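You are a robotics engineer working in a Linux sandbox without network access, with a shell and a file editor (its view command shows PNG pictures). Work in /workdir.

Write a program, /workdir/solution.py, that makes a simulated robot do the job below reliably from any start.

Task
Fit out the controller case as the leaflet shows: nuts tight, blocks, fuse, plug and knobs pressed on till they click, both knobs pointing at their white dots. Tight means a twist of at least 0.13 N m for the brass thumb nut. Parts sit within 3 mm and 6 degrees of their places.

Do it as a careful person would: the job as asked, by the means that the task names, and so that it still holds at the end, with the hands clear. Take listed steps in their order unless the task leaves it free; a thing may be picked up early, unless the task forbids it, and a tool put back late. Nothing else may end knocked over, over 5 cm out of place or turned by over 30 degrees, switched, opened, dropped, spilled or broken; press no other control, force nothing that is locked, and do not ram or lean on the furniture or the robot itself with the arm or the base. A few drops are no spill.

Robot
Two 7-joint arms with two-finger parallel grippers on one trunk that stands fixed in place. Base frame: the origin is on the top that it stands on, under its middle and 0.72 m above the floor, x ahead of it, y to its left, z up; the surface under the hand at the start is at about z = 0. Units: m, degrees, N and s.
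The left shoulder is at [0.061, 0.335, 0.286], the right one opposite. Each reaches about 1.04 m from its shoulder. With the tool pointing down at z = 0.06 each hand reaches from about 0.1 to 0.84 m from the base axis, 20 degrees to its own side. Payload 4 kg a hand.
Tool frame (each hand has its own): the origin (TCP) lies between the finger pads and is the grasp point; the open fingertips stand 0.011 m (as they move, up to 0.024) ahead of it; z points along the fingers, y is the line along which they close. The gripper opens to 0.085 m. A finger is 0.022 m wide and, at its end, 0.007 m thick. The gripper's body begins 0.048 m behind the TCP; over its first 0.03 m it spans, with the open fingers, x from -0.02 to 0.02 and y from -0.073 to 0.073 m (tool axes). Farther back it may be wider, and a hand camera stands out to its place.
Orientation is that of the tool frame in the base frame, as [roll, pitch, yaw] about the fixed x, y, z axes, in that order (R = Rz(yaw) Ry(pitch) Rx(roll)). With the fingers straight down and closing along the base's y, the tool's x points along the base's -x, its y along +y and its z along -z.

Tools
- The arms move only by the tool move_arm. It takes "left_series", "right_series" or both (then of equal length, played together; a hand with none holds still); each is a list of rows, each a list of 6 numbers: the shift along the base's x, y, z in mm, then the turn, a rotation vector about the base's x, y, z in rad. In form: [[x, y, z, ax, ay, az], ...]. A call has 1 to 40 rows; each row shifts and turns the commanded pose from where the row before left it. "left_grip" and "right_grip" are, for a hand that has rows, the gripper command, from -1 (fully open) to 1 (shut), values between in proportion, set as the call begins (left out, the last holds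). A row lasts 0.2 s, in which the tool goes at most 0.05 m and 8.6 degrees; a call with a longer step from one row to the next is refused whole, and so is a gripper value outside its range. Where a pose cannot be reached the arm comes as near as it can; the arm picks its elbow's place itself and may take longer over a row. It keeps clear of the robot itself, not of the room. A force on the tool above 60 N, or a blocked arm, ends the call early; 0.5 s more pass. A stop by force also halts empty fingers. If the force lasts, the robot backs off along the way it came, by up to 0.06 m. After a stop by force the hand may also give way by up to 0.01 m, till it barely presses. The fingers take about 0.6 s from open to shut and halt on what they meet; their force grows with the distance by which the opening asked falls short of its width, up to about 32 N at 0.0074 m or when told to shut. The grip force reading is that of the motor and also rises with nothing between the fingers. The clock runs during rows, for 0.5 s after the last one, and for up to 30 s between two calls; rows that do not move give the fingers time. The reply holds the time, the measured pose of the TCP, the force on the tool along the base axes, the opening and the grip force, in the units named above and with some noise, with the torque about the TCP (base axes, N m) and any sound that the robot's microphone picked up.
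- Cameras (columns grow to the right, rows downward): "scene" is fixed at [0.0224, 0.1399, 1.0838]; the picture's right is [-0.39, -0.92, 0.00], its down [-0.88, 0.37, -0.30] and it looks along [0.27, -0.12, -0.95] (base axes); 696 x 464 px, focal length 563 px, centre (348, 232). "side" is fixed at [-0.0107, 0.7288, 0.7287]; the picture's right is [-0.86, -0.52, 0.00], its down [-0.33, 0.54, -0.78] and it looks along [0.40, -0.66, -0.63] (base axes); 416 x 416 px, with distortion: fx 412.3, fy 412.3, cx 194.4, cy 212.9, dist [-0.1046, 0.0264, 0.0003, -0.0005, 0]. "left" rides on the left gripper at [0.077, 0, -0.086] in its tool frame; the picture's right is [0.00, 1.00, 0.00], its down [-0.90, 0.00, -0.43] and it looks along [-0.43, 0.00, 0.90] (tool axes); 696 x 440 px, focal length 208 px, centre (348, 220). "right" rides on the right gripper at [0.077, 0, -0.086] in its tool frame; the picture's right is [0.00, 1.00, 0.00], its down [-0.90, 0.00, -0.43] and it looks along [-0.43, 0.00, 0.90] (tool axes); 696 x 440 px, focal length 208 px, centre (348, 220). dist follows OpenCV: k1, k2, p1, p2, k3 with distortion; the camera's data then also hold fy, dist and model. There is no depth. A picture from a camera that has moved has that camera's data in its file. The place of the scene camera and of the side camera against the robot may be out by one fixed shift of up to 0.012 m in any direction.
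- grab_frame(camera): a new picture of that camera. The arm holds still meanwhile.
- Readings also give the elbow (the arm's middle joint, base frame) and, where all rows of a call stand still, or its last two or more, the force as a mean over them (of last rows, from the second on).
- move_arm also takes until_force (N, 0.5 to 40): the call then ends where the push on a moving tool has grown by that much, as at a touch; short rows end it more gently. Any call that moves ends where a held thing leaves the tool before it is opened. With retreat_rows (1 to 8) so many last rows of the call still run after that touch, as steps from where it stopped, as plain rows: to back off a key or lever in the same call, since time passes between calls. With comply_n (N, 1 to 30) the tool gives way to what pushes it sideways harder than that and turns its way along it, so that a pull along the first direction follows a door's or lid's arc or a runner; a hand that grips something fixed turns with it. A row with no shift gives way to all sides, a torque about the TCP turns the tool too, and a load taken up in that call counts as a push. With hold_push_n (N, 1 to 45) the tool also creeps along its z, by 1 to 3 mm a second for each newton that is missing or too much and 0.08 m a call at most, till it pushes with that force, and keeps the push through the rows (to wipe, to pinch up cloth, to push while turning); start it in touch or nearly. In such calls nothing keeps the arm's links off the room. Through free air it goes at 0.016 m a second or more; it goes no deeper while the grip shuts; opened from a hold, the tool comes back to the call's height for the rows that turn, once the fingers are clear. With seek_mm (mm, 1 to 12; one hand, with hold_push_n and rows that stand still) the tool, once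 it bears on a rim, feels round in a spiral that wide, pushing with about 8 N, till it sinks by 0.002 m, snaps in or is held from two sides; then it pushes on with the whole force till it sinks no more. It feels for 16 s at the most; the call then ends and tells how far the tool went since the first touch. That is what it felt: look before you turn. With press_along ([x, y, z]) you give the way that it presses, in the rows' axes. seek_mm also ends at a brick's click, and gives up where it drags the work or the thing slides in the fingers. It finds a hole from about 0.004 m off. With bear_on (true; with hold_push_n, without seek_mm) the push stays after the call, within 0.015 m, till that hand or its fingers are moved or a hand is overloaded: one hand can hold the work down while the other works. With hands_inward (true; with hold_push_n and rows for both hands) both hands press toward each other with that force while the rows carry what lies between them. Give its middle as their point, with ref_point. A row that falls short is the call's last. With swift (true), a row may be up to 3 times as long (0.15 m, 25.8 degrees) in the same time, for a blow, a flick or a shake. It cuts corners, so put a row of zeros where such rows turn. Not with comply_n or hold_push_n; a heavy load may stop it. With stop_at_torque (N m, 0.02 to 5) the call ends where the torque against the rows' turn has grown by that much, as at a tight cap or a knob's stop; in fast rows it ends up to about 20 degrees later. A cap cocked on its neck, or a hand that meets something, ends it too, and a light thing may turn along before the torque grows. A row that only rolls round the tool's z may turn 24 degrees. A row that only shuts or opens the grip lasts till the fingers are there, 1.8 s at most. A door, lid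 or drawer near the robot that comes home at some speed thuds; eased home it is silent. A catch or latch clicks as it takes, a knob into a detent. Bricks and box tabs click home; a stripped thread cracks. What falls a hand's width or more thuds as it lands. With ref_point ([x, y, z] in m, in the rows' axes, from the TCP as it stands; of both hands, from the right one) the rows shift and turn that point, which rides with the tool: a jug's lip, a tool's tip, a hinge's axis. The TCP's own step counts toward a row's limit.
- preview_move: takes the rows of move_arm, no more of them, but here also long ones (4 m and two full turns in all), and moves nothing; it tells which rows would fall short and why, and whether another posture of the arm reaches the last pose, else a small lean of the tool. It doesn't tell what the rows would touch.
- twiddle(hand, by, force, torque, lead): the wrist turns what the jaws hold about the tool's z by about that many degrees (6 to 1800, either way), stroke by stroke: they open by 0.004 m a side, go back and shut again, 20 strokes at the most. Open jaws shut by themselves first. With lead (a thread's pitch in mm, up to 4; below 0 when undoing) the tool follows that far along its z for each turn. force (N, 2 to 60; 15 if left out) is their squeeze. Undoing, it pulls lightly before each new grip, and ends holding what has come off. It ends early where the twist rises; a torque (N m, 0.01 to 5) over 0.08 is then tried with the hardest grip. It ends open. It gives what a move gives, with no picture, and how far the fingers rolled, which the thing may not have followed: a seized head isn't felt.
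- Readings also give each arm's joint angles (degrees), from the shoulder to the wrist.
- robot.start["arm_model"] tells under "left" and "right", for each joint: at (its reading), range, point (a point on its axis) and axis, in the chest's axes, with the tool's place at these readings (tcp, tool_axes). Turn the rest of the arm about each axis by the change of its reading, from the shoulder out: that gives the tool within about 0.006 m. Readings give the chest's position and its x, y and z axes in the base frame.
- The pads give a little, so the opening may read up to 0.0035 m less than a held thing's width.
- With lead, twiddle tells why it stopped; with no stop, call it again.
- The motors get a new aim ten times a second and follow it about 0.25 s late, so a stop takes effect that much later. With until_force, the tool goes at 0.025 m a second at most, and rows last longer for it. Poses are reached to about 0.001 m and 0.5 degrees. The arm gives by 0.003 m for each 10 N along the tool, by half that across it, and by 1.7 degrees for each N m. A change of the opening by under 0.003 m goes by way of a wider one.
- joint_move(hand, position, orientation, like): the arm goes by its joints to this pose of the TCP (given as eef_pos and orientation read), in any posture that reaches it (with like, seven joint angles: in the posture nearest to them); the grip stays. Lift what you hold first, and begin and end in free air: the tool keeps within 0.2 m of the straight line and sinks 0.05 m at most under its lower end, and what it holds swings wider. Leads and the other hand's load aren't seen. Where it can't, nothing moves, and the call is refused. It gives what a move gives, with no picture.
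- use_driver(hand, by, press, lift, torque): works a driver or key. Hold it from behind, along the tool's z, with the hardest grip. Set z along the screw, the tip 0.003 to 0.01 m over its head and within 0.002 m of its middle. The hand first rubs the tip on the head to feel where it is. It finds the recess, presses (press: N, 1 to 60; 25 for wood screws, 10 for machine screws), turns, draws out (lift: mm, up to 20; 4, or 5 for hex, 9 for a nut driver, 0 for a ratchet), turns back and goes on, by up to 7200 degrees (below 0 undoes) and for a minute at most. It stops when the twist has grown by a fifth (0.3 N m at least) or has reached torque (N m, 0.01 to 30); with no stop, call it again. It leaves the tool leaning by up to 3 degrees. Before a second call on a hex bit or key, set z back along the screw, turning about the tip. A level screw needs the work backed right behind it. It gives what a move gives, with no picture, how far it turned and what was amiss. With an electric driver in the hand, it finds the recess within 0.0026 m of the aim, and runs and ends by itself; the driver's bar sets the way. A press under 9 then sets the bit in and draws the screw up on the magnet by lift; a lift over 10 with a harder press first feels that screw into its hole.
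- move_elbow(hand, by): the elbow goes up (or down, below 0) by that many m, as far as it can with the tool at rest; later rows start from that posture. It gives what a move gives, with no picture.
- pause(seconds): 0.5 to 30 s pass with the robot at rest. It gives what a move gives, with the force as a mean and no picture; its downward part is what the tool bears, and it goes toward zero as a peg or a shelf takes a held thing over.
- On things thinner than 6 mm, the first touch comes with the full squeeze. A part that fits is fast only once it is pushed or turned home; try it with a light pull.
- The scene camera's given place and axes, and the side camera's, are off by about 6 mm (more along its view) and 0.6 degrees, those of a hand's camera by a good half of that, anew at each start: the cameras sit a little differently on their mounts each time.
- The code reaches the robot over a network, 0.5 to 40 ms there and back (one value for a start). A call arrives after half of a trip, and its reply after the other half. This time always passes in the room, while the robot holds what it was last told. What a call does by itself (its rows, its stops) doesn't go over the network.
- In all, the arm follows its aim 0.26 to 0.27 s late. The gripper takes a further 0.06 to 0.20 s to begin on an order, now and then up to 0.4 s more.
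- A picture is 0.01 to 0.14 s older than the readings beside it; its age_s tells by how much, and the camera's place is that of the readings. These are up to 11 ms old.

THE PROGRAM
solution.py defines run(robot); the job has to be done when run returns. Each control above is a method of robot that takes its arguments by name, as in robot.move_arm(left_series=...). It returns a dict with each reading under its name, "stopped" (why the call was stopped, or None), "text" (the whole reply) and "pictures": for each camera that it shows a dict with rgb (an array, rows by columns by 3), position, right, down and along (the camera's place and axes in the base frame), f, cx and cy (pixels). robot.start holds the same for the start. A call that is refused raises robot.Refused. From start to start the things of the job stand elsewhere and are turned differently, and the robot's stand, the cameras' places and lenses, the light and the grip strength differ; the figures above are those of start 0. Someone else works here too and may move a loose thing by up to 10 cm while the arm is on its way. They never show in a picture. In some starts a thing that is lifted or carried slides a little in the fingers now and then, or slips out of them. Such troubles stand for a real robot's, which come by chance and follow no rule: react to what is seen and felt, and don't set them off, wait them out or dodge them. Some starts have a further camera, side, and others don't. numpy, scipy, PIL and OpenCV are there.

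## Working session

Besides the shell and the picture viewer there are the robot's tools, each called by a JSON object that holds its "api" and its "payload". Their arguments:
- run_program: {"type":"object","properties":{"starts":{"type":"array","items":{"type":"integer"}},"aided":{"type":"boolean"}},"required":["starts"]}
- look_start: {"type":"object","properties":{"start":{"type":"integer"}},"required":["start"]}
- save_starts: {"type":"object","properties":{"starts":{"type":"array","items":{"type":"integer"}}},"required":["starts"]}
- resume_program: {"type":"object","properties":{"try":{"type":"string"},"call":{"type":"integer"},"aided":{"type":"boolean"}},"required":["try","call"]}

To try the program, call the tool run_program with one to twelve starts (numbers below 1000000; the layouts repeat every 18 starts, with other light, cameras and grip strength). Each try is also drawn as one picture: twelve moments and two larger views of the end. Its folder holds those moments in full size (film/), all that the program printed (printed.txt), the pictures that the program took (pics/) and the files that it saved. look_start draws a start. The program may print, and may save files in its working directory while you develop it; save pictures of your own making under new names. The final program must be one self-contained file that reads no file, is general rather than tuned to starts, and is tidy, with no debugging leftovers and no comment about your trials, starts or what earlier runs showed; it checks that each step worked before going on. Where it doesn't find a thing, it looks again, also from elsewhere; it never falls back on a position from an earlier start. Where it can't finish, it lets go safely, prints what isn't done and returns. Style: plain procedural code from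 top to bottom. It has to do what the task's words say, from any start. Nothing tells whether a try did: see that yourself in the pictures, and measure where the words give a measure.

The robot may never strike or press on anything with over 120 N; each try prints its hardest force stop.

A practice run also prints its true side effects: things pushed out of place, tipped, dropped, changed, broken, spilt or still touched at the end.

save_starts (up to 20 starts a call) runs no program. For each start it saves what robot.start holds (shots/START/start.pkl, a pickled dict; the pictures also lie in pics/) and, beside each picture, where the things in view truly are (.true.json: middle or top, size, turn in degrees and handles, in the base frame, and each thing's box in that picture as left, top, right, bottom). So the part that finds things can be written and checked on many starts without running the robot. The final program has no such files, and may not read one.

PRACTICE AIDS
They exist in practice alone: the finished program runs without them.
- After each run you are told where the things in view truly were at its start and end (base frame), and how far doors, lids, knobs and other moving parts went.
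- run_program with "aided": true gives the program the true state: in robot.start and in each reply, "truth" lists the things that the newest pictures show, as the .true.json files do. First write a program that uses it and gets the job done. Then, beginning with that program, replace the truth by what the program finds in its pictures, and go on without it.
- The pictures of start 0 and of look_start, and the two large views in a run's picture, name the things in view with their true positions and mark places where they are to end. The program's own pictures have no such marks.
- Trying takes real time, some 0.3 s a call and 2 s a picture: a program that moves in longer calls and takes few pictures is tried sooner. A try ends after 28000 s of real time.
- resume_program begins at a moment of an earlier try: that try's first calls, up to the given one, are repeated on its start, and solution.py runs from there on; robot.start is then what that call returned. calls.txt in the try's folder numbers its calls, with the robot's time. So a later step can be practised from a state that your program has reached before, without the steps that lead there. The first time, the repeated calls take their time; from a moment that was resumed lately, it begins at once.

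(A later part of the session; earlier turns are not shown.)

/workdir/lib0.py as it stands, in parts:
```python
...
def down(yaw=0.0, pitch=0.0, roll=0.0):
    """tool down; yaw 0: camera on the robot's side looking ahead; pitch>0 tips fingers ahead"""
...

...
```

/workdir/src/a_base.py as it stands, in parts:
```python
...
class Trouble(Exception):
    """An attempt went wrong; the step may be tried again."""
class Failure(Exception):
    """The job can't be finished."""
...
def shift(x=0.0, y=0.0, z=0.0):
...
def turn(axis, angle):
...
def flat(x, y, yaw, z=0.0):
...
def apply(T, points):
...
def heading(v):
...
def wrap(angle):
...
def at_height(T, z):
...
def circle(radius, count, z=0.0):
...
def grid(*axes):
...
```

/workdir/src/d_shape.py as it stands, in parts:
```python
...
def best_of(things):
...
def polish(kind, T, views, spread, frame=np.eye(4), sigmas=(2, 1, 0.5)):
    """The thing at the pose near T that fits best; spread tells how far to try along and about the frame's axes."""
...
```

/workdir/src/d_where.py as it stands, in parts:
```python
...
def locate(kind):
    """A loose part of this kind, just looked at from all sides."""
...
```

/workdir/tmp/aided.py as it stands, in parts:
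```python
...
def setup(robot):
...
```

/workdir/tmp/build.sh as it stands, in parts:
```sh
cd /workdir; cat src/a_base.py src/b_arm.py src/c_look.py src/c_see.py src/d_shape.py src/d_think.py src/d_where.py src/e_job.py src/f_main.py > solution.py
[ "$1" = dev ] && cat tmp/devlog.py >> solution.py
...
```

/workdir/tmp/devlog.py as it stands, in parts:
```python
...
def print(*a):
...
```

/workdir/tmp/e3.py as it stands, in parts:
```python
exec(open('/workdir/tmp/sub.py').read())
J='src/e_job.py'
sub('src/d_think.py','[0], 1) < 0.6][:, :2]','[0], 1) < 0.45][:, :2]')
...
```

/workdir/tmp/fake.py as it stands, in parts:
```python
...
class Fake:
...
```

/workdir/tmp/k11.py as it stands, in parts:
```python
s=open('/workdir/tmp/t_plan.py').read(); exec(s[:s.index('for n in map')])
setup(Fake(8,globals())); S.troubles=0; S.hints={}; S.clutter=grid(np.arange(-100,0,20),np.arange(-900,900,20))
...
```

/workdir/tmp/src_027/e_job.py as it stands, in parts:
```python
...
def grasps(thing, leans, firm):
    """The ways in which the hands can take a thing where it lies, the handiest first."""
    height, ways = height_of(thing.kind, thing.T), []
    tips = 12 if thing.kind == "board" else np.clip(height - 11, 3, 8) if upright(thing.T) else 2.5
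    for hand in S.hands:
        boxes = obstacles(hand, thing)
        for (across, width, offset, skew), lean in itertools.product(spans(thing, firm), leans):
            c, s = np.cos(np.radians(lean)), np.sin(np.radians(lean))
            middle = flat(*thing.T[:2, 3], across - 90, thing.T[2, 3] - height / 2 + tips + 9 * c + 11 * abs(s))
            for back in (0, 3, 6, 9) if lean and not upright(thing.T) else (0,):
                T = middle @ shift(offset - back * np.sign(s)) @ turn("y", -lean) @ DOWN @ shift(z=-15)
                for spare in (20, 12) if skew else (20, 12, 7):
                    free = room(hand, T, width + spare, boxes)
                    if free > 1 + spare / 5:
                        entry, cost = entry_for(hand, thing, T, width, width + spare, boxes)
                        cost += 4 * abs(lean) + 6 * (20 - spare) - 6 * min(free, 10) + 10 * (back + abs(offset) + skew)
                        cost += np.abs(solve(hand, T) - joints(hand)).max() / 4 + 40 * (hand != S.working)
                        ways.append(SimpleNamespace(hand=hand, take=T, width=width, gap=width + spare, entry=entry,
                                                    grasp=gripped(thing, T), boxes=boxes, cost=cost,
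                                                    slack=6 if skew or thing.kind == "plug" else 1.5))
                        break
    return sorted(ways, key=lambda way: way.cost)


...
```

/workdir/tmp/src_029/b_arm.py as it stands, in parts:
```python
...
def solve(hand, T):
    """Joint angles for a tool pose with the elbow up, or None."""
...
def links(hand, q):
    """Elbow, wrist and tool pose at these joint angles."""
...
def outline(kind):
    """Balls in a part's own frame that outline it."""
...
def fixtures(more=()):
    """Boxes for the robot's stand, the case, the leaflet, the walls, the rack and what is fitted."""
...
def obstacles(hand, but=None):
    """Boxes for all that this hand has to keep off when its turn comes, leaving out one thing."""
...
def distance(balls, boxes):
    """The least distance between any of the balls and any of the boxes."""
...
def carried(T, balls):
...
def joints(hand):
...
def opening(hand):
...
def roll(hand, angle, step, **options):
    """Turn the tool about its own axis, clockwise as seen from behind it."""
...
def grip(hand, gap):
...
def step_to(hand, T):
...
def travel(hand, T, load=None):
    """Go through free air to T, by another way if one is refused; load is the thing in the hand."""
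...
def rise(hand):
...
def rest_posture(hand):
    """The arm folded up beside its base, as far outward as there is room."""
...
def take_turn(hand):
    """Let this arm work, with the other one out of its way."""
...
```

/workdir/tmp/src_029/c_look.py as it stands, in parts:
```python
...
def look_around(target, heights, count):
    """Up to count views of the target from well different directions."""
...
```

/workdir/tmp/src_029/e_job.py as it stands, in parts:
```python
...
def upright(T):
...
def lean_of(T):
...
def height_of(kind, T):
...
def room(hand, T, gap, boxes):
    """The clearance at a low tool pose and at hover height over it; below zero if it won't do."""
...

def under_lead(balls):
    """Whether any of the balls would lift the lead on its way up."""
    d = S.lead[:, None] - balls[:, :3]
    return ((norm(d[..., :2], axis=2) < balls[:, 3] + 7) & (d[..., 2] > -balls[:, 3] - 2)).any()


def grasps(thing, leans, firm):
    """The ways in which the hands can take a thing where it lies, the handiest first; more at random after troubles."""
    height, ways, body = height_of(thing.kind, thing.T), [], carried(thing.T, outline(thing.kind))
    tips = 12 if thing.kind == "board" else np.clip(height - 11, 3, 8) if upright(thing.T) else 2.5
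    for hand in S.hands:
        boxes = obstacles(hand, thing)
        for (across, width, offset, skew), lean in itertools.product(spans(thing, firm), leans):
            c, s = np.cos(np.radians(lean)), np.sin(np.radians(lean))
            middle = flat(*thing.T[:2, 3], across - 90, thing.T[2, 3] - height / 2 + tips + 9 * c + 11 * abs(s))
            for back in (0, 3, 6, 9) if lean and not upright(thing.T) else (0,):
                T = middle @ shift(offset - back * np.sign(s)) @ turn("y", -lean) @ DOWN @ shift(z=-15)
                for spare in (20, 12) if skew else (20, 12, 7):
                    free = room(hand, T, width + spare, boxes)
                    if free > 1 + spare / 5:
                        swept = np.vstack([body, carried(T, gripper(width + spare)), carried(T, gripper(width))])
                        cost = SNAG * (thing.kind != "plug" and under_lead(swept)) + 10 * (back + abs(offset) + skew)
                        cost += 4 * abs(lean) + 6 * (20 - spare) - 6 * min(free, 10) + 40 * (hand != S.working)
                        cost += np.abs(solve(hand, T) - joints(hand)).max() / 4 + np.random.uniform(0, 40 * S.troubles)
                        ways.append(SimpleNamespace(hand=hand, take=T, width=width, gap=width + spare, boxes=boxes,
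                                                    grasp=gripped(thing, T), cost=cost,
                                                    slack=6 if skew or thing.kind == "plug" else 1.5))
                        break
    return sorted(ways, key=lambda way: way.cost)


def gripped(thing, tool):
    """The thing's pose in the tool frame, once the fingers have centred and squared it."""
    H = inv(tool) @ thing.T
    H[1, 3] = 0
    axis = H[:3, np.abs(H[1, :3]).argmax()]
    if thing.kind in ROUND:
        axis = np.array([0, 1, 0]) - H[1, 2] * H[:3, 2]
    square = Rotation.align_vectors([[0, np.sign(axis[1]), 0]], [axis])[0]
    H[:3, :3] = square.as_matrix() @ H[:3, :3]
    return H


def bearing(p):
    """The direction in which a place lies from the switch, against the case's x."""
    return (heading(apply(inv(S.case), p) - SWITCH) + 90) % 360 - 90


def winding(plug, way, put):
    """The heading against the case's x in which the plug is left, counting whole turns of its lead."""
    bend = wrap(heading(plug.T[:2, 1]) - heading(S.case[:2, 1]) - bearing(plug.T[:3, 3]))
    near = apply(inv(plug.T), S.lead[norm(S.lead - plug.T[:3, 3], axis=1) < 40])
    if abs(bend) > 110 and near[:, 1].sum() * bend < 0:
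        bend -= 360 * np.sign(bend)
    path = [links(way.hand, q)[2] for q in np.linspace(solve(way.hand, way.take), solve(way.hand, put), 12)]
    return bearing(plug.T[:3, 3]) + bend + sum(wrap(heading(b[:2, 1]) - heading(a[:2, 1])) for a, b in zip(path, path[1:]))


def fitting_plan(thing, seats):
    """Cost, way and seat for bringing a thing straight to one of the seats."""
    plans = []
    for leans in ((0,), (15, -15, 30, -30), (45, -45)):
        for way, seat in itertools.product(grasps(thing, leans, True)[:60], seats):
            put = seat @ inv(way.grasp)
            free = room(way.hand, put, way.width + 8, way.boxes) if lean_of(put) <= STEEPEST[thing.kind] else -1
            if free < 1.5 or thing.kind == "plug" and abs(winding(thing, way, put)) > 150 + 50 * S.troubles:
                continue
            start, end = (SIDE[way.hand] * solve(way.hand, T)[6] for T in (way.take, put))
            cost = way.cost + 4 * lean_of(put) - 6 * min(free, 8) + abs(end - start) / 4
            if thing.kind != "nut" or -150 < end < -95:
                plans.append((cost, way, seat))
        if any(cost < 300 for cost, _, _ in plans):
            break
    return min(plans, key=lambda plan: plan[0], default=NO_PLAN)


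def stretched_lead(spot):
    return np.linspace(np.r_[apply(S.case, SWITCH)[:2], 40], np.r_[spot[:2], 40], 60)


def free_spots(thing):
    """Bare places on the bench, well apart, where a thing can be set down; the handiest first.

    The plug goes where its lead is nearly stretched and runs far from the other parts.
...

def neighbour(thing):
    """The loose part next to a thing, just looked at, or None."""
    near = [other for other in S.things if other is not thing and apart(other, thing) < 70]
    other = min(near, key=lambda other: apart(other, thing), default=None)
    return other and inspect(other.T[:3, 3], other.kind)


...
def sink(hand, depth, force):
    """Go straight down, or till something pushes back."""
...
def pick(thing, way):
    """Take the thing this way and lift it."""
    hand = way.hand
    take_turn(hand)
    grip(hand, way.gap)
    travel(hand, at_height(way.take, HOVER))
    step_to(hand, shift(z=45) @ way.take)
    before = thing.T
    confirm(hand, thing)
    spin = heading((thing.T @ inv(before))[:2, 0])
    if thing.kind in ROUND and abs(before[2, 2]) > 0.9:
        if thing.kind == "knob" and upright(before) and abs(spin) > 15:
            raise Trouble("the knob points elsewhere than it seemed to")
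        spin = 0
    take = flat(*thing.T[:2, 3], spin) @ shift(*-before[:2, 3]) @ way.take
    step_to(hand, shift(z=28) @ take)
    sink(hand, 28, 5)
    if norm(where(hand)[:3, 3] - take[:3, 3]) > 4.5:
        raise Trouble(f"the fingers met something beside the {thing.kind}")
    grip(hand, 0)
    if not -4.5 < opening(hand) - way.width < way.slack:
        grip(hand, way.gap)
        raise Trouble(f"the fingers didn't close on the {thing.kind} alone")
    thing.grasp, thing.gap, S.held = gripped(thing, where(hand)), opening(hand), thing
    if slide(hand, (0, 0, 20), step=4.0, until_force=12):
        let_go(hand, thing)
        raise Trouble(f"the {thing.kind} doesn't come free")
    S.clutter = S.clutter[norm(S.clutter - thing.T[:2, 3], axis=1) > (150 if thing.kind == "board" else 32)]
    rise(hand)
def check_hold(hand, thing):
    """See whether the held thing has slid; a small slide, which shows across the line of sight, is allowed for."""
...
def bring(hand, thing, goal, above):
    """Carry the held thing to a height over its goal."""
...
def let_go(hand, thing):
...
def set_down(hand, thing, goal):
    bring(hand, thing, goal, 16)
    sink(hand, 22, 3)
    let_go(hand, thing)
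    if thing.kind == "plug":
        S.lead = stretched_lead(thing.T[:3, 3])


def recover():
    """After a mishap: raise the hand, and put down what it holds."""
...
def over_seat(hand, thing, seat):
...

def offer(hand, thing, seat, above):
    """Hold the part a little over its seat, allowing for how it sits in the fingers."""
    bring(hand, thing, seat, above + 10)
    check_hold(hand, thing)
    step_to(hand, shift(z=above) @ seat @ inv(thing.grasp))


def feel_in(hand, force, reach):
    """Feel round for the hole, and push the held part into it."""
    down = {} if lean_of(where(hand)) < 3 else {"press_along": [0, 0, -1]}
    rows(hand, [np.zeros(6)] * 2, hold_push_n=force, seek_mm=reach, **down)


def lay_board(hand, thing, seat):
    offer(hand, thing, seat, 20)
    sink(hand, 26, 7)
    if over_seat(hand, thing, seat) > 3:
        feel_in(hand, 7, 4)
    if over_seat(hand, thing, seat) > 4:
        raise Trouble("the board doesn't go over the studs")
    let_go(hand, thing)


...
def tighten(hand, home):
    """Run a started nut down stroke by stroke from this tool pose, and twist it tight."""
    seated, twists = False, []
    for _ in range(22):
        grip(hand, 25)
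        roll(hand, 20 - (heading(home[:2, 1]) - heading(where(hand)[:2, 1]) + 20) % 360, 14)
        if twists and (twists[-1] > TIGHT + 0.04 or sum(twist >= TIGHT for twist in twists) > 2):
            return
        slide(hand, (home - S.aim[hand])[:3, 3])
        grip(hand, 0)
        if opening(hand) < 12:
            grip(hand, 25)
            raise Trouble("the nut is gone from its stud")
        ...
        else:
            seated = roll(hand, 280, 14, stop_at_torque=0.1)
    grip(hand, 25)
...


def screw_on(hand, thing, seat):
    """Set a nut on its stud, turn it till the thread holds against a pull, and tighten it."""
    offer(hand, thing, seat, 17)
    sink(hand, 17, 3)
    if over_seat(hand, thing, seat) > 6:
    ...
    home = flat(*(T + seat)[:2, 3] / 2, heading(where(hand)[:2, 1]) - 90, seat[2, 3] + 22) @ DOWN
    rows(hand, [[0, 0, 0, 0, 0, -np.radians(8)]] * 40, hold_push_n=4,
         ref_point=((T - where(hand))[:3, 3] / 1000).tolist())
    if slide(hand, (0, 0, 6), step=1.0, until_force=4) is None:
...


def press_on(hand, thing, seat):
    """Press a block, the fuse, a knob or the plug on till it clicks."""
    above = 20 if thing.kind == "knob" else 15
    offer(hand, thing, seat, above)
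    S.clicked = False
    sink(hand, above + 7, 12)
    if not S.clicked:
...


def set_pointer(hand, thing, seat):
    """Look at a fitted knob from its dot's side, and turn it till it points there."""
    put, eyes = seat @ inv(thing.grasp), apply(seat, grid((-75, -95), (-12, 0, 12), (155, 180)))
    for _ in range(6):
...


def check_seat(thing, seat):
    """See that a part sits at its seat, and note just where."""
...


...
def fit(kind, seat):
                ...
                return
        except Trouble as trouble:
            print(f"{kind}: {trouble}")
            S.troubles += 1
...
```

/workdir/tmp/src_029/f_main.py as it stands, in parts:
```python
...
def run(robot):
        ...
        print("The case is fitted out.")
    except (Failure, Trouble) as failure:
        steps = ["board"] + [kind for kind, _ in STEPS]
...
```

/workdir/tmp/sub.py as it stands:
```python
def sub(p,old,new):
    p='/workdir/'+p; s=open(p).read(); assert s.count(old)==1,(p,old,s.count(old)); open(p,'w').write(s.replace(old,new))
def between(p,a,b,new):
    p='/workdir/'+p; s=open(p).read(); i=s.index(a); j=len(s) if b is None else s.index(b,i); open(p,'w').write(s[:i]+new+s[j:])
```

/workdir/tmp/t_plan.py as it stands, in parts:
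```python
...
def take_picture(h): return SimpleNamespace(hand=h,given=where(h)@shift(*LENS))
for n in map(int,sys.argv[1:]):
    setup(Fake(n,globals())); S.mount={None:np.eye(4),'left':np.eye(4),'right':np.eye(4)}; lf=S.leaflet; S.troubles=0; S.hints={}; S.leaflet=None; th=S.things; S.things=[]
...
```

View /workdir/tmp/a.png

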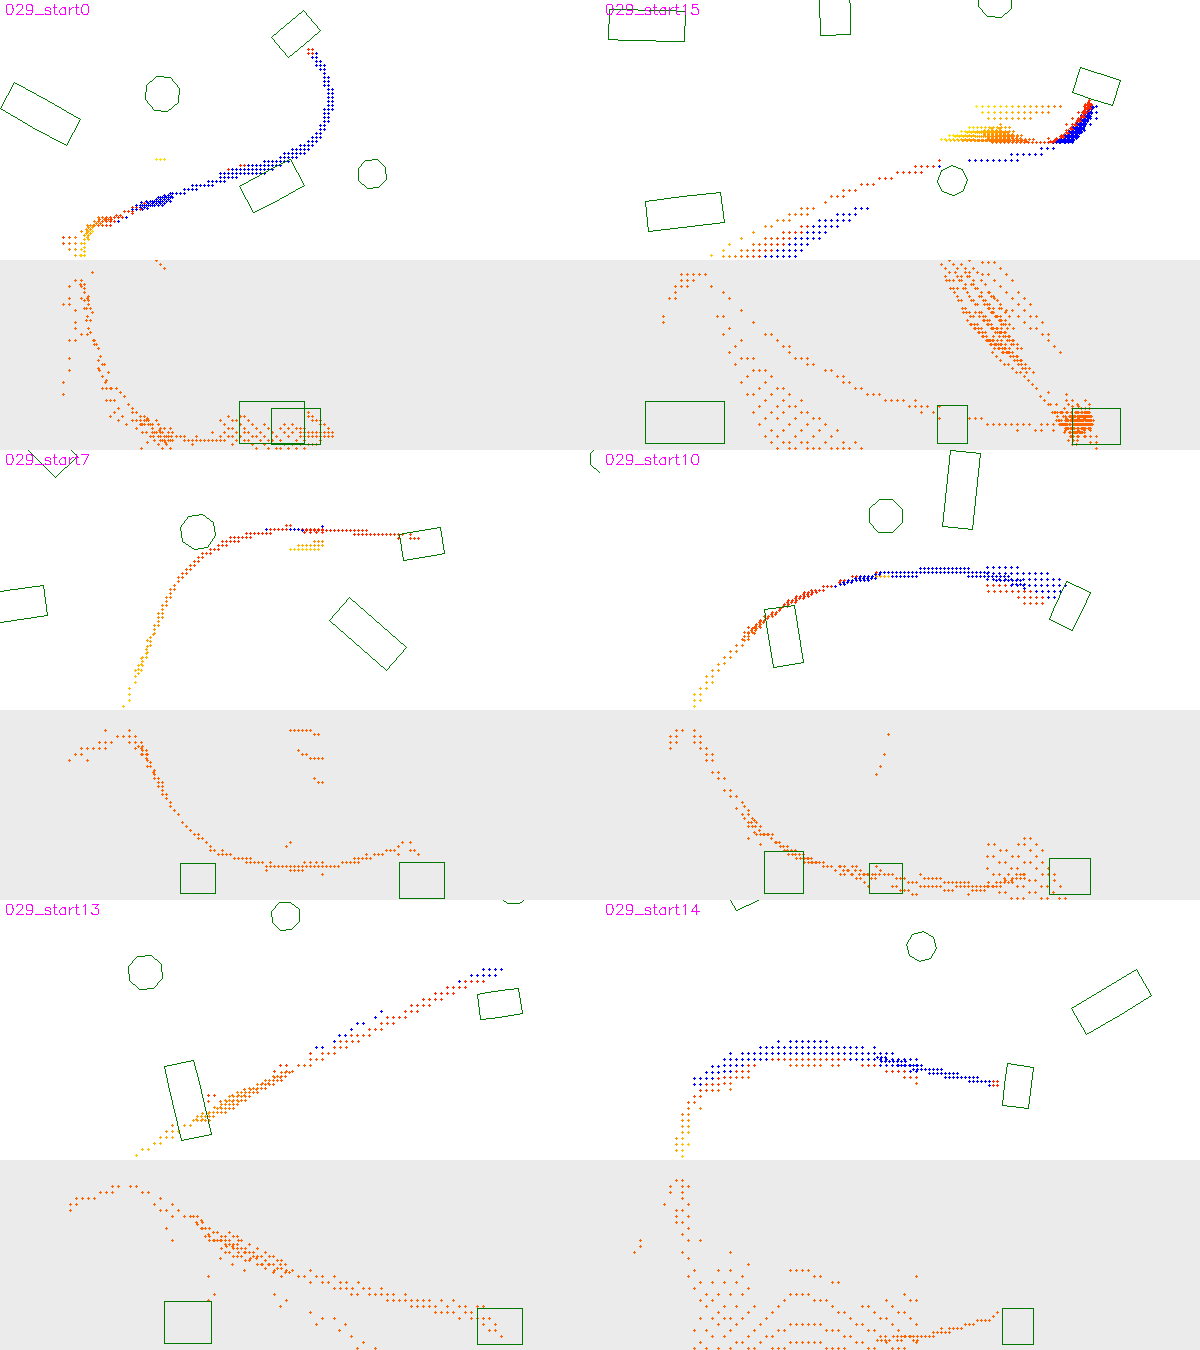

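```bash
cd /workdir; export OMP_NUM_THREADS=1 OPENBLAS_NUM_THREADS=1; python - <<'E'
exec(open('/workdir/tmp/sub.py').read())
J='src/e_job.py'
between(J,'def under_lead','def grasps','''def under_lead(balls):
    """Whether any of the balls would lift the lead on its way up; where it lies on the bench it can't be caught."""
    d = S.lead[S.lead[:, 2] > 15, None] - balls[:, :3]
    return ((norm(d[..., :2], axis=2) < balls[:, 3] + 5) & (d[..., 2] > -balls[:, 3] - 2)).any()


''')
sub(J,'''    height, ways, body = height_of(thing.kind, thing.T), [], carried(thing.T, outline(thing.kind))
''','''    height, ways = height_of(thing.kind, thing.T), []
    body = np.vstack([carried(thing.T @ np.diag([k, k, k, 1]), outline(thing.kind)) for k in (0.3, 1)])
''')
sub(J,'slack=6 if skew or thing.kind == "plug" else 1.5))','slack=(6 if firm else 12) if skew or thing.kind == "plug" else 1.5))')
sub(J,'''    if thing.kind in ROUND:
        axis = np.array([0, 1, 0])''','''    if thing.kind in ROUND and abs(H[1, 2]) < 0.7:
        axis = np.array([0, 1, 0])''')
between(J,'def bearing','def neighbour','''def bearing(p):
    """The direction in which a place lies from the switch, against the case's x."""
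    return (heading(apply(inv(S.case), (*p[:2], 0)) - SWITCH) + 90) % 360 - 90


def bend(plug):
    """How far the plug is turned away from the line of its lead; the lead's last bit tells which way round."""
    R = inv(S.case) @ plug.T
    angle = wrap(heading((R[0, 0] + R[1, 1], R[1, 0] - R[0, 1])) - bearing(plug.T[:3, 3]))
    near = apply(inv(plug.T), S.lead[norm(S.lead - plug.T[:3, 3], axis=1) < 40])
    return angle - 360 * np.sign(angle) * (abs(angle) > 110 and near[:, 1].sum() * angle < 0)


def turned(way, put):
    """How far the hand turns about the vertical between taking and putting, counting whole turns."""
    path = [links(way.hand, q)[2] for q in np.linspace(solve(way.hand, way.take), solve(way.hand, put), 12)]
    return sum(wrap(heading(b[:2, 1]) - heading(a[:2, 1])) for a, b in zip(path, path[1:]))


def fitting_plan(thing, seats):
    """Cost, way and seat for bringing a thing straight to one of the seats, without winding up the lead."""
    plans, plug = [], thing.kind == "plug"
    for leans in ((0,), (15, -15, 30, -30), (45, -45), (58, -58, 68, -68))[:3 + plug]:
        for way, seat in itertools.product(grasps(thing, leans, True)[:60], seats):
            put = seat @ inv(way.grasp)
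            free = room(way.hand, put, way.width + 8, way.boxes) if lean_of(put) <= STEEPEST[thing.kind] else -1
            if free < 1.5 or plug and abs(bearing(thing.T[:3, 3]) + bend(thing) + turned(way, put)) > 150 + 50 * S.troubles:
                continue
            start, end = (SIDE[way.hand] * solve(way.hand, T)[6] for T in (way.take, put))
            cost = way.cost + 4 * lean_of(put) - 6 * min(free, 8) + abs(end - start) / 4
            if thing.kind != "nut" or -150 < end < -95:
                plans.append((cost, way, seat))
        if any(cost < 300 for cost, _, _ in plans):
            break
    return min(plans, key=lambda plan: plan[0], default=NO_PLAN)


def swung_lead(plug, spot):
    """Where the lead may lie once the plug has been moved round the switch to this spot."""
    switch = apply(S.case, SWITCH)
    swing = shift(*switch) @ turn("z", bearing(spot) - bearing(plug.T[:3, 3])) @ shift(*-switch)
    return np.vstack([apply(swing, S.lead), np.linspace(switch, (*spot[:2], 13), 40)])


def free_spots(thing):
    """Bare places on the bench, well apart, where a thing can be set down; the handiest first.

    The plug, which its lead easily tips over, goes no farther than it takes to get the lead off the other parts.
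    """
    boxes, need = obstacles(S.working, thing), 140 if thing.kind == "board" else 45
    others = [(other.T[:2, 3], 25) for other in S.things if other is not thing]
    others += [(p[:2], 4) for colour, places in S.hints.items() for p in places[:3 * (colour != "white")]]
    taken = np.vstack([S.clutter] + [p for p, _ in others] + [p[:2] for p in S.hints.get("white", [])[:2]])

    def cost(p):
        if thing.kind != "plug":
            return norm(p - S.case[:3, 3]) + norm(p - thing.T[:3, 3]) / 2
        lead = swung_lead(thing, p)[:, :2]
        return norm(p - thing.T[:3, 3]) + sum(weight * max(0, 50 - norm(lead - q, axis=1).min()) for q, weight in others)

    local = grid(np.arange(-200, 161, 20), np.arange(-400, 341, 20), [5])
    local = local[np.abs(local[:, 1]) > 125 + need]
    if thing.kind == "plug":
        radius = np.clip(norm((thing.T[:3, 3] - apply(S.case, SWITCH))[:2]), 190, 240)
        local = np.vstack([circle(radius + more, 72, 5)[4:34] for more in (0, 20, -25)]) + np.r_[SWITCH[:2], 0]
    spots = []
    for p in sorted(apply(S.case, local), key=cost):
        if len(spots) == 12 or any(norm(p[:2] - spot) < 40 for spot in spots):
            continue
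        bare = min(distance(np.r_[p, 0][None], boxes), norm(taken - p[:2], axis=1).min()) > need
        if bare and (thing.kind == "plug" or norm(S.lead[:, :2] - p[:2], axis=1).min(initial=np.inf) > need):
            spots.append(p[:2])
    return spots


def awkwardness(kind, T):
    """How far a part that lies so is from being ready to fit: 0 upright, 1 on its side, 2 upside down.

    The plug can also be fitted from where it has tipped toward its lead or, better, away from it.
    """
    x, y, z = T[2, :3]
    return abs(y) + max(-z, 0) + abs(x) / 5 + x / 10 if kind == "plug" else 1 - z


def landing(thing, grasp, spot, yaw):
    """The least awkward pose in which the wrist can set down a thing so held."""
    side = 0 if abs(grasp[1, 2]) > 0.7 else 2
    leans = wrap(heading((-grasp[2, side], -grasp[0, side])) + 90 * np.arange(4))
    T = min((turn("z", yaw) @ turn("y", -lean) @ DOWN @ grasp for lean in leans if abs(lean) < 50),
            key=lambda T: awkwardness(thing.kind, T))
    T[:3, 3] = *spot, height_of(thing.kind, T) / 2
    return T


def staging_plan(thing, seats):
    """Cost, way and goal for moving a thing to a free spot, from which it can be brought to one of the seats if any."""
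    ways, useless, plug = grasps(thing, (0, 15, -15, 30, -30, 45, -45), False), set(), thing.kind == "plug"
    for way in ways:
        way.cost += 500 * awkwardness(thing.kind, landing(thing, way.grasp, (0, 0), 0))
    pairs = itertools.product(sorted(ways, key=lambda way: way.cost)[:80], enumerate(free_spots(thing)))
    for way, (i, spot) in sorted(pairs, key=lambda pair: pair[0].cost + 25 * pair[1][0]):
        swing = plug * (bearing(spot) - bearing(thing.T[:3, 3]))
        for spin in (0, 45, -45, 90, -90, 135, -135, 180):
            goal = landing(thing, way.grasp, spot, heading(way.take[:2, 1]) - 90 + swing + spin)
            put, case = goal @ inv(way.grasp), (i, plug and (spin, upright(goal)))
            if case in useless or room(way.hand, put, way.width + 10, way.boxes) < 5:
                continue
            twist = turned(way, put) - swing if plug else 0
            if abs(twist) > (140 if seats else 20) + 40 * S.troubles or abs(twist) > 20 and abs(twist + bend(thing)) > 150:
                continue
            there, thing.T = thing.T, goal
            good = not seats or awkwardness(thing.kind, goal) > 0.5 or fitting_plan(thing, seats) is not NO_PLAN
            thing.T = there
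            if good:
                return way.cost, way, goal
            useless.add(case)
    return NO_PLAN


''')
sub(J,'if not -4.5 < opening(hand) - way.width < way.slack:','if not -max(2, way.slack - 4) < opening(hand) - way.width < way.slack:')
sub(J,'''    sink(hand, 22, 3)
    let_go(hand, thing)
    if thing.kind == "plug":
        S.lead = stretched_lead(thing.T[:3, 3])
''','''    sink(hand, 22, 3)
    if thing.kind == "plug":
        S.lead = swung_lead(thing, goal[:3, 3])
    let_go(hand, thing)
''')
between(J,'def offer','def feel_in','''def offer(hand, thing, seat):
    """Hold the part a little over its seat, allowing for how it sits in the fingers."""
    above = 20 if thing.kind in ("board", "knob") else 16
    bring(hand, thing, seat, above + 10)
    check_hold(hand, thing)
    step_to(hand, shift(z=above) @ seat @ inv(thing.grasp))
    S.clicked = False


def grip_again(hand, thing, T):
    """Close the fingers on a part that sits on the board at this pose, as they held it before."""
    take_turn(hand)
    rise(hand)
    grip(hand, thing.gap + 9)
    travel(hand, at_height(T @ inv(thing.grasp), HOVER))
    step_to(hand, shift(z=22) @ T @ inv(thing.grasp))
    sink(hand, 22, 5)
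    grip(hand, 0)
    if abs(opening(hand) - thing.gap) > 4 or over_seat(hand, thing, T) > 5:
        grip(hand, thing.gap + 9)
        raise Trouble(f"the fingers didn't get the {thing.kind} again")


''')
sub(J,'''    offer(hand, thing, seat, 20)
    sink(hand, 26, 7)''','''    sink(hand, 26, 7)''')
sub(J,'seated = roll(hand, 280, 14, stop_at_torque=0.1)','seated = roll(hand, min(280, 160 - SIDE[hand] * joints(hand)[6]), 14, stop_at_torque=0.1)')
sub(J,'''    offer(hand, thing, seat, 17)
    sink(hand, 17, 3)''','''    sink(hand, max(over_seat(hand, thing, seat), 1), 3)''')
sub(J,'''* 40, hold_push_n=4,
''','''* 30, hold_push_n=4, stop_at_torque=0.2,
''')
sub(J,'''    above = 20 if thing.kind == "knob" else 15
    offer(hand, thing, seat, above)
    S.clicked = False
    sink(hand, above + 7, 12)''','''    sink(hand, over_seat(hand, thing, seat) + 7, 12)''')
sub(J,'''    put, eyes = seat @ inv(thing.grasp), apply(seat''','''    eyes = apply(seat''')
sub(J,'''        take_turn(hand)
        travel(hand, at_height(put, HOVER))
        step_to(hand, shift(z=22) @ put)
        sink(hand, 21, 5)
        grip(hand, 0)
''','''        grip_again(hand, thing, shift(z=1) @ seat)
''')
between(J,'def check_seat',None,'''def height_seen(thing, seat, count):
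    """How far over its seat a part shows in so many views, noting just where it is; infinite if it isn't there."""
    views = look_around(seat[:3, 3], (260,) if thing.kind == "board" else (230,), count)
    if not views:
        return np.inf
    spread = (1, 1, 1.5, 0, 0, 0 if thing.kind in ROUND else 1)
    seen = best_of([polish(thing.kind, shift(z=z) @ seat, views, spread) for z in (0, 5)])
    off = inv(seat) @ seen.T
    if seen.quality < 0.75 or norm(off[:2, 3]) > 2.5 or abs(heading(off[:2, 0])) > 5:
        return np.inf
    thing.T = seen.T
    return abs(off[2, 3])


def check_seat(thing, seat):
    if all(height_seen(thing, seat, count) > 2.3 for count in (3 if thing.kind == "board" else 2, 3)):
        raise Trouble(f"the {thing.kind} doesn't sit right")


def fetch(kind, seats):
    """Hold a part of this kind over a seat, and give hand, part and seat; or only move it, or what hinders it."""
    thing = locate(kind)
    (cost, way, goal), direct = fitting_plan(thing, seats), True
    if cost > SNAG / 2:
        staging = staging_plan(thing, seats)
        if staging[0] < cost - SNAG / 2:
            (cost, way, goal), direct = staging, False
    if way is None or cost > SNAG / 2 and S.cleared < 3:
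        S.cleared += 1
        thing = locate("plug") if way else neighbour(thing) or thing
        (_, way, goal), direct = staging_plan(thing, []), False
    if way is None:
        raise Trouble(f"no hand can take the {kind} where it lies")
    pick(thing, way)
    if not direct:
        set_down(way.hand, thing, goal)
        return None
    offer(way.hand, thing, goal)
    return way.hand, thing, goal


def fit(kind, seat):
    """Fetch a part of this kind and fasten it at its seat; after a trouble, go on from where the part is then."""
    yaws = {"nut": range(0, 360, 15), "block4": (0, 180), "block3": (0, 180), "fuse": (0, 180)}.get(kind, (0,))
    S.troubles = S.cleared = 0
    offered = None
    for _ in range(20):
        try:
            left_there = offered and kind != "board" and S.held is None
            recover()
            if left_there and height_seen(thing, goal, 3) < 10:
                grip_again(hand, thing, shift(*(thing.T - goal)[:3, 3]) @ goal)
                S.held = thing
            else:
                offered = None
                offered = fetch(kind, [seat @ turn("z", yaw) for yaw in yaws])
            if offered:
                hand, thing, goal = offered
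                {"board": lay_board, "nut": screw_on}.get(kind, press_on)(hand, thing, goal)
                if kind == "knob":
                    set_pointer(hand, thing, goal)
                check_seat(thing, goal)
                S.things = [other for other in S.things if other is not thing]
                S.fitted.append(thing)
                return
        except Trouble as trouble:
            print(f"{kind}: {trouble}")
            S.troubles += 1
    raise Failure(f"the {kind} couldn't be fitted")
''')
sub('src/f_main.py','''    except (Failure, Trouble) as failure:''','''    except Exception as failure:''')
sub('src/f_main.py','''        except Trouble as trouble:
            print(f"Clearing away: {trouble}.")''','''        except Exception as trouble:
            print(f"Clearing away: {trouble}.")''')
E
grep -n "winding\|stretched_lead" src/*.py tmp/*.py | cut -c1-120
```

```text
src/e_job.py:111:    """Cost, way and seat for bringing a thing straight to one of the seats, without winding up the lea
tmp/e1.py:160:between(J,'def winding(','def fitting_plan(','''def bearing(p):
tmp/e1.py:165:def winding(plug, way, put):
tmp/e1.py:176:sub(J,'and winding(thing, way, put) > 180:','and abs(winding(thing, way, put)) > 180:')
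tmp/e1.py:177:between(J,'def free_spots(','def landing(','''def stretched_lead(spot):
tmp/e1.py:194:        aside = min([80] + [norm((stretched_lead(p) - other)[:, :2], axis=1).min() for other in others])
tmp/e1.py:222:            if thing.kind == "plug" and abs(winding(thing, way, put) - bearing(goal[:3, 3])) > (30 if upri
tmp/e1.py:261:        S.lead = stretched_lead(thing.T[:3, 3])
tmp/e2.py:51:sub(T,"    for kind,place in","    pl=[t for t in S.things if t.kind=='plug'][0]; cl=S.clutter; S.clutter=n
tmp/e3.py:9:sub(J,'''            if thing.kind == "plug" and abs(winding(thing, way, put) - bearing(goal[:3, 3])) > (30 
tmp/e3.py:11:            if thing.kind == "plug" and abs(winding(thing, way, put) - bearing(goal[:3, 3])) > slack:
tmp/e3.py:13:sub(J,'and abs(winding(thing, way, put)) > 180:','and abs(winding(thing, way, put)) > 150 + 50 * S.troubles
tmp/t_plan.py:14:    pl=[t for t in S.things if t.kind=='plug'][0]; cl=S.clutter; S.clutter=np.vstack([cl]+[t.T[:2,3] fo
tmp/x3.py:10:    print(round(heading(g[:2,0])),q is not None,round(room(w.hand,put,31,w.boxes),1),q is not None and roun
```

```bash
cd /workdir; export OMP_NUM_THREADS=1 OPENBLAS_NUM_THREADS=1; cat > tmp/t_plug.py <<'E'
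src0=open('/workdir/tmp/t_plan.py').read(); exec(src0[:src0.index('for n in map')])
rng=np.random.default_rng(int(sys.argv[1]))
for n in map(int,sys.argv[2:]):
    setup(Fake(n,globals())); S.mount={None:np.eye(4),'left':np.eye(4),'right':np.eye(4)}; S.troubles=0; S.hints={}; S.lead=np.zeros((0,3))
    board=S.case@shift(*BOARD_SEAT); plug=[t for t in S.things if t.kind=='plug'][0]; T0=plug.T
    S.fitted=[SimpleNamespace(kind=k,T=board@shift(*p)) for k,p in [('board',SINK)]+STEPS[:-1]]; S.things=[plug]; seat=board@shift(*STEPS[-1][1])
    S.working=S.hands[0]; S.rest={h:rest_posture(h) for h in SIDE}; S.clutter=np.zeros((1,2)); out=[]; t0=time.time()
    for name,R in (('0',None),('U',np.eye(4)),('B',turn('y',90)),('B',turn('y',90)),('C',turn('y',-90)),('D',turn('x',90)),('D',turn('x',-90)),('E',turn('x',180))):
        b=rng.uniform(25,120); p=apply(S.case,SWITCH+rng.uniform(170,240)*np.array([np.cos(np.radians(b)),np.sin(np.radians(b)),0]))
        plug.T=T0 if R is None else flat(*p[:2],heading(S.case[:2,0])+b+rng.uniform(-120,120),height_of('plug',R)/2+6*(name=='C'))@R
        if distance(np.r_[plug.T[:3,3],15][None],fixtures())<0 and R is not None: continue
        s=name+':'
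        for k in range(4):
            c,w,g=fitting_plan(plug,[seat])
            if w: s+=f"{w.hand[0]}{lean_of(w.take):.0f}/{lean_of(g@inv(w.grasp)):.0f}"; break
            c,w,g=staging_plan(plug,[seat])
            if not w: s+='~'; c,w,g=staging_plan(plug,[])
            if not w: s+='NONE'; break
            s+=f"[{w.hand[0]}{lean_of(w.take):.0f} a{awkwardness('plug',g):.1f} d{norm((g-plug.T)[:2,3]):.0f}]"; plug.T=g
        out.append(s)
    print(n,'  '.join(out),round(time.time()-t0),flush=True)
E
python tmp/t_plug.py 1 0 7 8 1 > tmp/o1.txt 2>&1 & python tmp/t_plug.py 2 9 10 15 13 > tmp/o2.txt 2>&1; wait; cat tmp/o1.txt tmp/o2.txt
```

```text
Still running in the background as job /tmp/bash_jobs.1000/97bde19ed738 (pid 8079).
```

```bash
cd /workdir; cat tmp/o1.txt tmp/o2.txt
```

```text
0 0:r0/0  U:r0/0  B:[l0 a0.1 d1]r58/32  B:~[r0 a0.1 d10]~[r0 a0.1 d0]~[r0 a0.1 d0]~[r0 a0.1 d0]  C:[l45 a0.0 d4]r0/0  D:[l0 a1.0 d4][l0 a1.0 d0][l0 a1.0 d0][l0 a1.0 d0]  D:[l0 a1.0 d8][l0 a1.0 d0][l0 a1.0 d0][l0 a1.0 d0]  E:[r0 a1.0 d4][r0 a1.0 d0][r0 a1.0 d0][r0 a1.0 d0] 135
7 0:~[l0 a0.1 d8]~[l0 a0.1 d0]~[l0 a0.1 d0]~[l0 a0.1 d0]  U:r0/0  B:[l0 a0.1 d122]r58/32  B:~[l0 a0.1 d4]~[l0 a0.1 d0]~[l0 a0.1 d0]~[l0 a0.1 d0]  C:~[r0 a0.3 d7]~[r0 a0.3 d0]~[r0 a0.3 d0]~[r0 a0.3 d0]  D:[r0 a1.0 d1][r0 a1.0 d0][r0 a1.0 d0][r0 a1.0 d0]  D:[r45 a0.0 d4]r0/0  E:[l0 a1.0 d1][l0 a1.0 d0][l0 a1.0 d0][l0 a1.0 d0] 311
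9 0:[l15 a0.0 d44]r15/15  U:l0/0  B:l58/32  B:l58/32  C:~[l0 a0.3 d3]~[l0 a0.3 d0]~[l0 a0.3 d0]~[l0 a0.3 d0]  D:[l45 a0.0 d1]l0/0  D:[r45 a0.0 d0]l0/0  E:[l0 a1.0 d36][l45 a0.1 d0]l58/32 131
10 0:r30/30  U:r30/30  B:[r0 a0.1 d151]r58/32  B:~[l30 a0.1 d4]~[l30 a0.1 d0]~[l30 a0.1 d0]~[l30 a0.1 d0]  C:[r45 a0.0 d4]r0/0  D:[r45 a0.0 d6]r0/0  D:[r45 a0.0 d42]r0/0  E:[r0 a1.0 d9][r0 a1.0 d0][r0 a1.0 d0][r0 a1.0 d0] 120
15 0:l0/0  U:l0/0  B:[l0 a0.1 d7]l58/32  B:[l0 a0.1 d7]l58/32  C:~[l0 a0.3 d8]~[l0 a0.3 d0]~[l0 a0.3 d0]~[l0 a0.3 d0]  D:[l0 a1.0 d8][l0 a1.0 d0][l0 a1.0 d0][l0 a1.0 d0]  D:[l0 a1.0 d7][l0 a1.0 d0][l0 a1.0 d0][l0 a1.0 d0]  E:[l0 a1.0 d2][l0 a1.0 d0][l0 a1.0 d0][l0 a1.0 d0] 149
```

```bash
cd /workdir; export OMP_NUM_THREADS=1 OPENBLAS_NUM_THREADS=1; pkill -f t_plug.py; python - <<'E'
exec(open('/workdir/tmp/sub.py').read())
J='src/e_job.py'
between(J,'def awkwardness','def landing','''def awkwardness(kind, T):
    """How far a part that lies so is from upright, from 0 to 2; the plug is hardest to right from its end."""
    return 1 - T[2, 2] - 0.35 * abs(T[2, 0]) * (kind == "plug")


''')
between(J,'def staging_plan','def neighbour','''def promising(thing, T, seats):
    """Whether a thing lying at this pose could be brought to one of the seats or, if it isn't upright, nearer to that."""
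    there, thing.T = thing.T, T
    if upright(T):
        good = fitting_plan(thing, seats) is not NO_PLAN
    else:
        good = any(awkwardness(thing.kind, landing(thing, way.grasp, (0, 0), 0)) < awkwardness(thing.kind, T) - 0.3
                   for way in grasps(thing, (45, -45), False))
    thing.T = there
    return good


def staging_plan(thing, seats):
    """Cost, way and goal for moving a thing to a free spot; a promising one, if seats are given."""
    ways, useless, plug = {}, set(), thing.kind == "plug"
    for way in grasps(thing, (0, 15, -15, 30, -30, 45, -45), False):
        way.left = awkwardness(thing.kind, landing(thing, way.grasp, (0, 0), 0))
        way.cost += 700 * way.left * (bool(seats) or not plug)
        ways.setdefault((way.hand, round(way.take[2, 0], 1), heading(way.take[:2, 1]) // 40), way)
    pairs = itertools.product(sorted(ways.values(), key=lambda way: way.cost)[:80], enumerate(free_spots(thing)))
    for way, (i, spot) in sorted(pairs, key=lambda pair: pair[0].cost + 25 * pair[1][0]):
        swing = plug * (bearing(spot) - bearing(thing.T[:3, 3]))
        for spin in (0, 45, -45, 90, -90, 135, -135, 180):
            goal = landing(thing, way.grasp, spot, heading(way.take[:2, 1]) - 90 + swing + spin)
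            put, case = goal @ inv(way.grasp), (i, spin if plug or not upright(goal) else 0, round(way.left, 1))
            if case in useless or room(way.hand, put, way.width + 10, way.boxes) < 5:
                continue
            twist = turned(way, put) - swing if plug else 0
            if abs(twist) > (140 if seats else 20) + 40 * S.troubles or abs(twist) > 20 and abs(twist + bend(thing)) > 150:
                continue
            if not seats or promising(thing, goal, seats):
                return way.cost, way, goal
            useless.add(case)
    return NO_PLAN


''')
E
timeout 560 python tmp/t_plug.py 1 0 7 8 1 > tmp/o1.txt 2>&1 & timeout 560 python tmp/t_plug.py 2 9 10 15 13 > tmp/o2.txt 2>&1; wait; cat tmp/o1.txt tmp/o2.txt
```

```text
0 0:r0/0  U:r0/0  B:[l0 a0.7 d1][l0 a0.7 d0][l0 a0.7 d0][l0 a0.7 d0]  B:[r0 a0.7 d10][r0 a0.7 d0][r0 a0.7 d0][r0 a0.7 d0]  C:[r0 a0.6 d4][r0 a0.6 d0][r0 a0.6 d0][r0 a0.6 d0]  D:[l0 a1.0 d4][l0 a1.0 d0][l0 a1.0 d0][l0 a1.0 d0]  D:[l0 a1.0 d8][l0 a1.0 d0][l0 a1.0 d0][l0 a1.0 d0]  E:[r0 a2.0 d4][l45 a1.0 d89][l0 a1.0 d0][l0 a1.0 d0] 58
7 0:[l0 a0.6 d8][l0 a0.6 d0][l0 a0.6 d0][l0 a0.6 d0]  U:r0/0  B:[l0 a0.7 d1][l0 a0.7 d0][l0 a0.7 d0][l0 a0.7 d0]  B:[l0 a0.6 d4][l0 a0.6 d0][l0 a0.6 d0][l0 a0.6 d0]  C:[r0 a0.6 d7][r0 a0.6 d0][r0 a0.6 d0][r0 a0.6 d0]  D:[r0 a1.0 d1][r0 a1.0 d0][r0 a1.0 d0][r0 a1.0 d0]  D:[r0 a1.0 d4][r0 a1.0 d0][r0 a1.0 d0][r0 a1.0 d0]  E:[r45 a1.0 d1][l0 a1.0 d0][l0 a1.0 d0][l0 a1.0 d0] 69
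8 0:~NONE  U:r0/0  B:[r15 a0.6 d48][r0 a0.6 d0][r0 a0.6 d0][r0 a0.6 d0]  B:[r0 a0.7 d12][r0 a0.7 d0][r0 a0.7 d0][r0 a0.7 d0]  C:[r30 a0.6 d36][l30 a0.6 d0][l30 a0.6 d0][l30 a0.7 d0]  D:[l45 a-0.0 d40]r0/0  D:[l30 a1.0 d6][l30 a1.0 d0][l30 a1.0 d0][l30 a1.0 d0]  E:[l45 a1.0 d42][r0 a1.0 d0][r0 a1.0 d0][r0 a1.0 d0] 52
1 0:r0/0  U:r0/0  B:[r0 a0.7 d7][r0 a0.7 d0][r0 a0.7 d0][r0 a0.7 d0]  B:[r0 a0.6 d9][r0 a0.6 d0][r0 a0.6 d0][r0 a0.6 d0]  C:[r0 a0.6 d8][r0 a0.6 d0][r0 a0.6 d0][r0 a0.6 d0]  D:[r0 a1.0 d0][r0 a1.0 d0][r0 a1.0 d0][r0 a1.0 d0]  D:[r0 a1.0 d10][r0 a1.0 d0][r0 a1.0 d0][r0 a1.0 d0]  E:[r0 a2.0 d0][r0 a2.0 d0][r0 a2.0 d0][r0 a2.0 d0] 32
9 0:[l15 a-0.0 d44]r15/15  U:l0/0  B:l58/32  B:l58/32  C:[l0 a0.7 d3][l0 a0.7 d0][l0 a0.7 d0][l0 a0.7 d0]  D:[l45 a-0.0 d1]l0/0  D:[l45 a-0.0 d0]l0/0  E:[l45 a1.0 d8][r45 a0.0 d0]l0/0 24
10 0:r30/30  U:r30/30  B:[l0 a0.7 d12][r0 a0.7 d0][r0 a0.7 d0][r0 a0.7 d0]  B:[l30 a0.7 d4][r45 a-0.0 d44]r30/30  C:[r0 a0.7 d4][r0 a0.7 d0][r0 a0.7 d0][r0 a0.7 d0]  D:[r45 a0.0 d6]r0/0  D:[r15 a1.0 d1][l30 a1.0 d0][l30 a1.0 d0][l30 a1.0 d0]  E:[r45 a1.0 d9][r0 a1.0 d0][r0 a1.0 d0][r0 a1.0 d0] 44
15 0:l0/0  U:l0/0  B:[l0 a0.6 d7][l0 a0.6 d0][l0 a0.6 d0][l0 a0.6 d0]  B:[l0 a0.7 d7][l0 a0.7 d0][l0 a0.7 d0][l0 a0.7 d0]  C:[l0 a0.6 d8][l0 a0.6 d0][l0 a0.6 d0][l0 a0.6 d0]  D:[l0 a1.0 d8][l0 a1.0 d0][l0 a1.0 d0][l0 a1.0 d0]  D:[l0 a1.0 d7][l0 a1.0 d0][l0 a1.0 d0][l0 a1.0 d0]  E:[l45 a1.0 d44][l45 a-0.0 d0]l0/0 58
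13 0:r0/0  U:r30/30  B:[r0 a0.6 d5][r0 a0.6 d0][r0 a0.6 d0][r0 a0.6 d0]  B:[l0 a0.7 d6][l0 a0.7 d0][l0 a0.7 d0][l0 a0.7 d0]  C:[l0 a0.7 d3][l0 a0.7 d0][l0 a0.7 d0][l0 a0.7 d0]  D:[r45 a0.0 d6]r0/0  D:[l0 a1.0 d16][l45 a0.0 d46]r0/0  E:[l45 a1.0 d2][l0 a1.0 d0][l0 a1.0 d0][l0 a1.0 d0] 54
```

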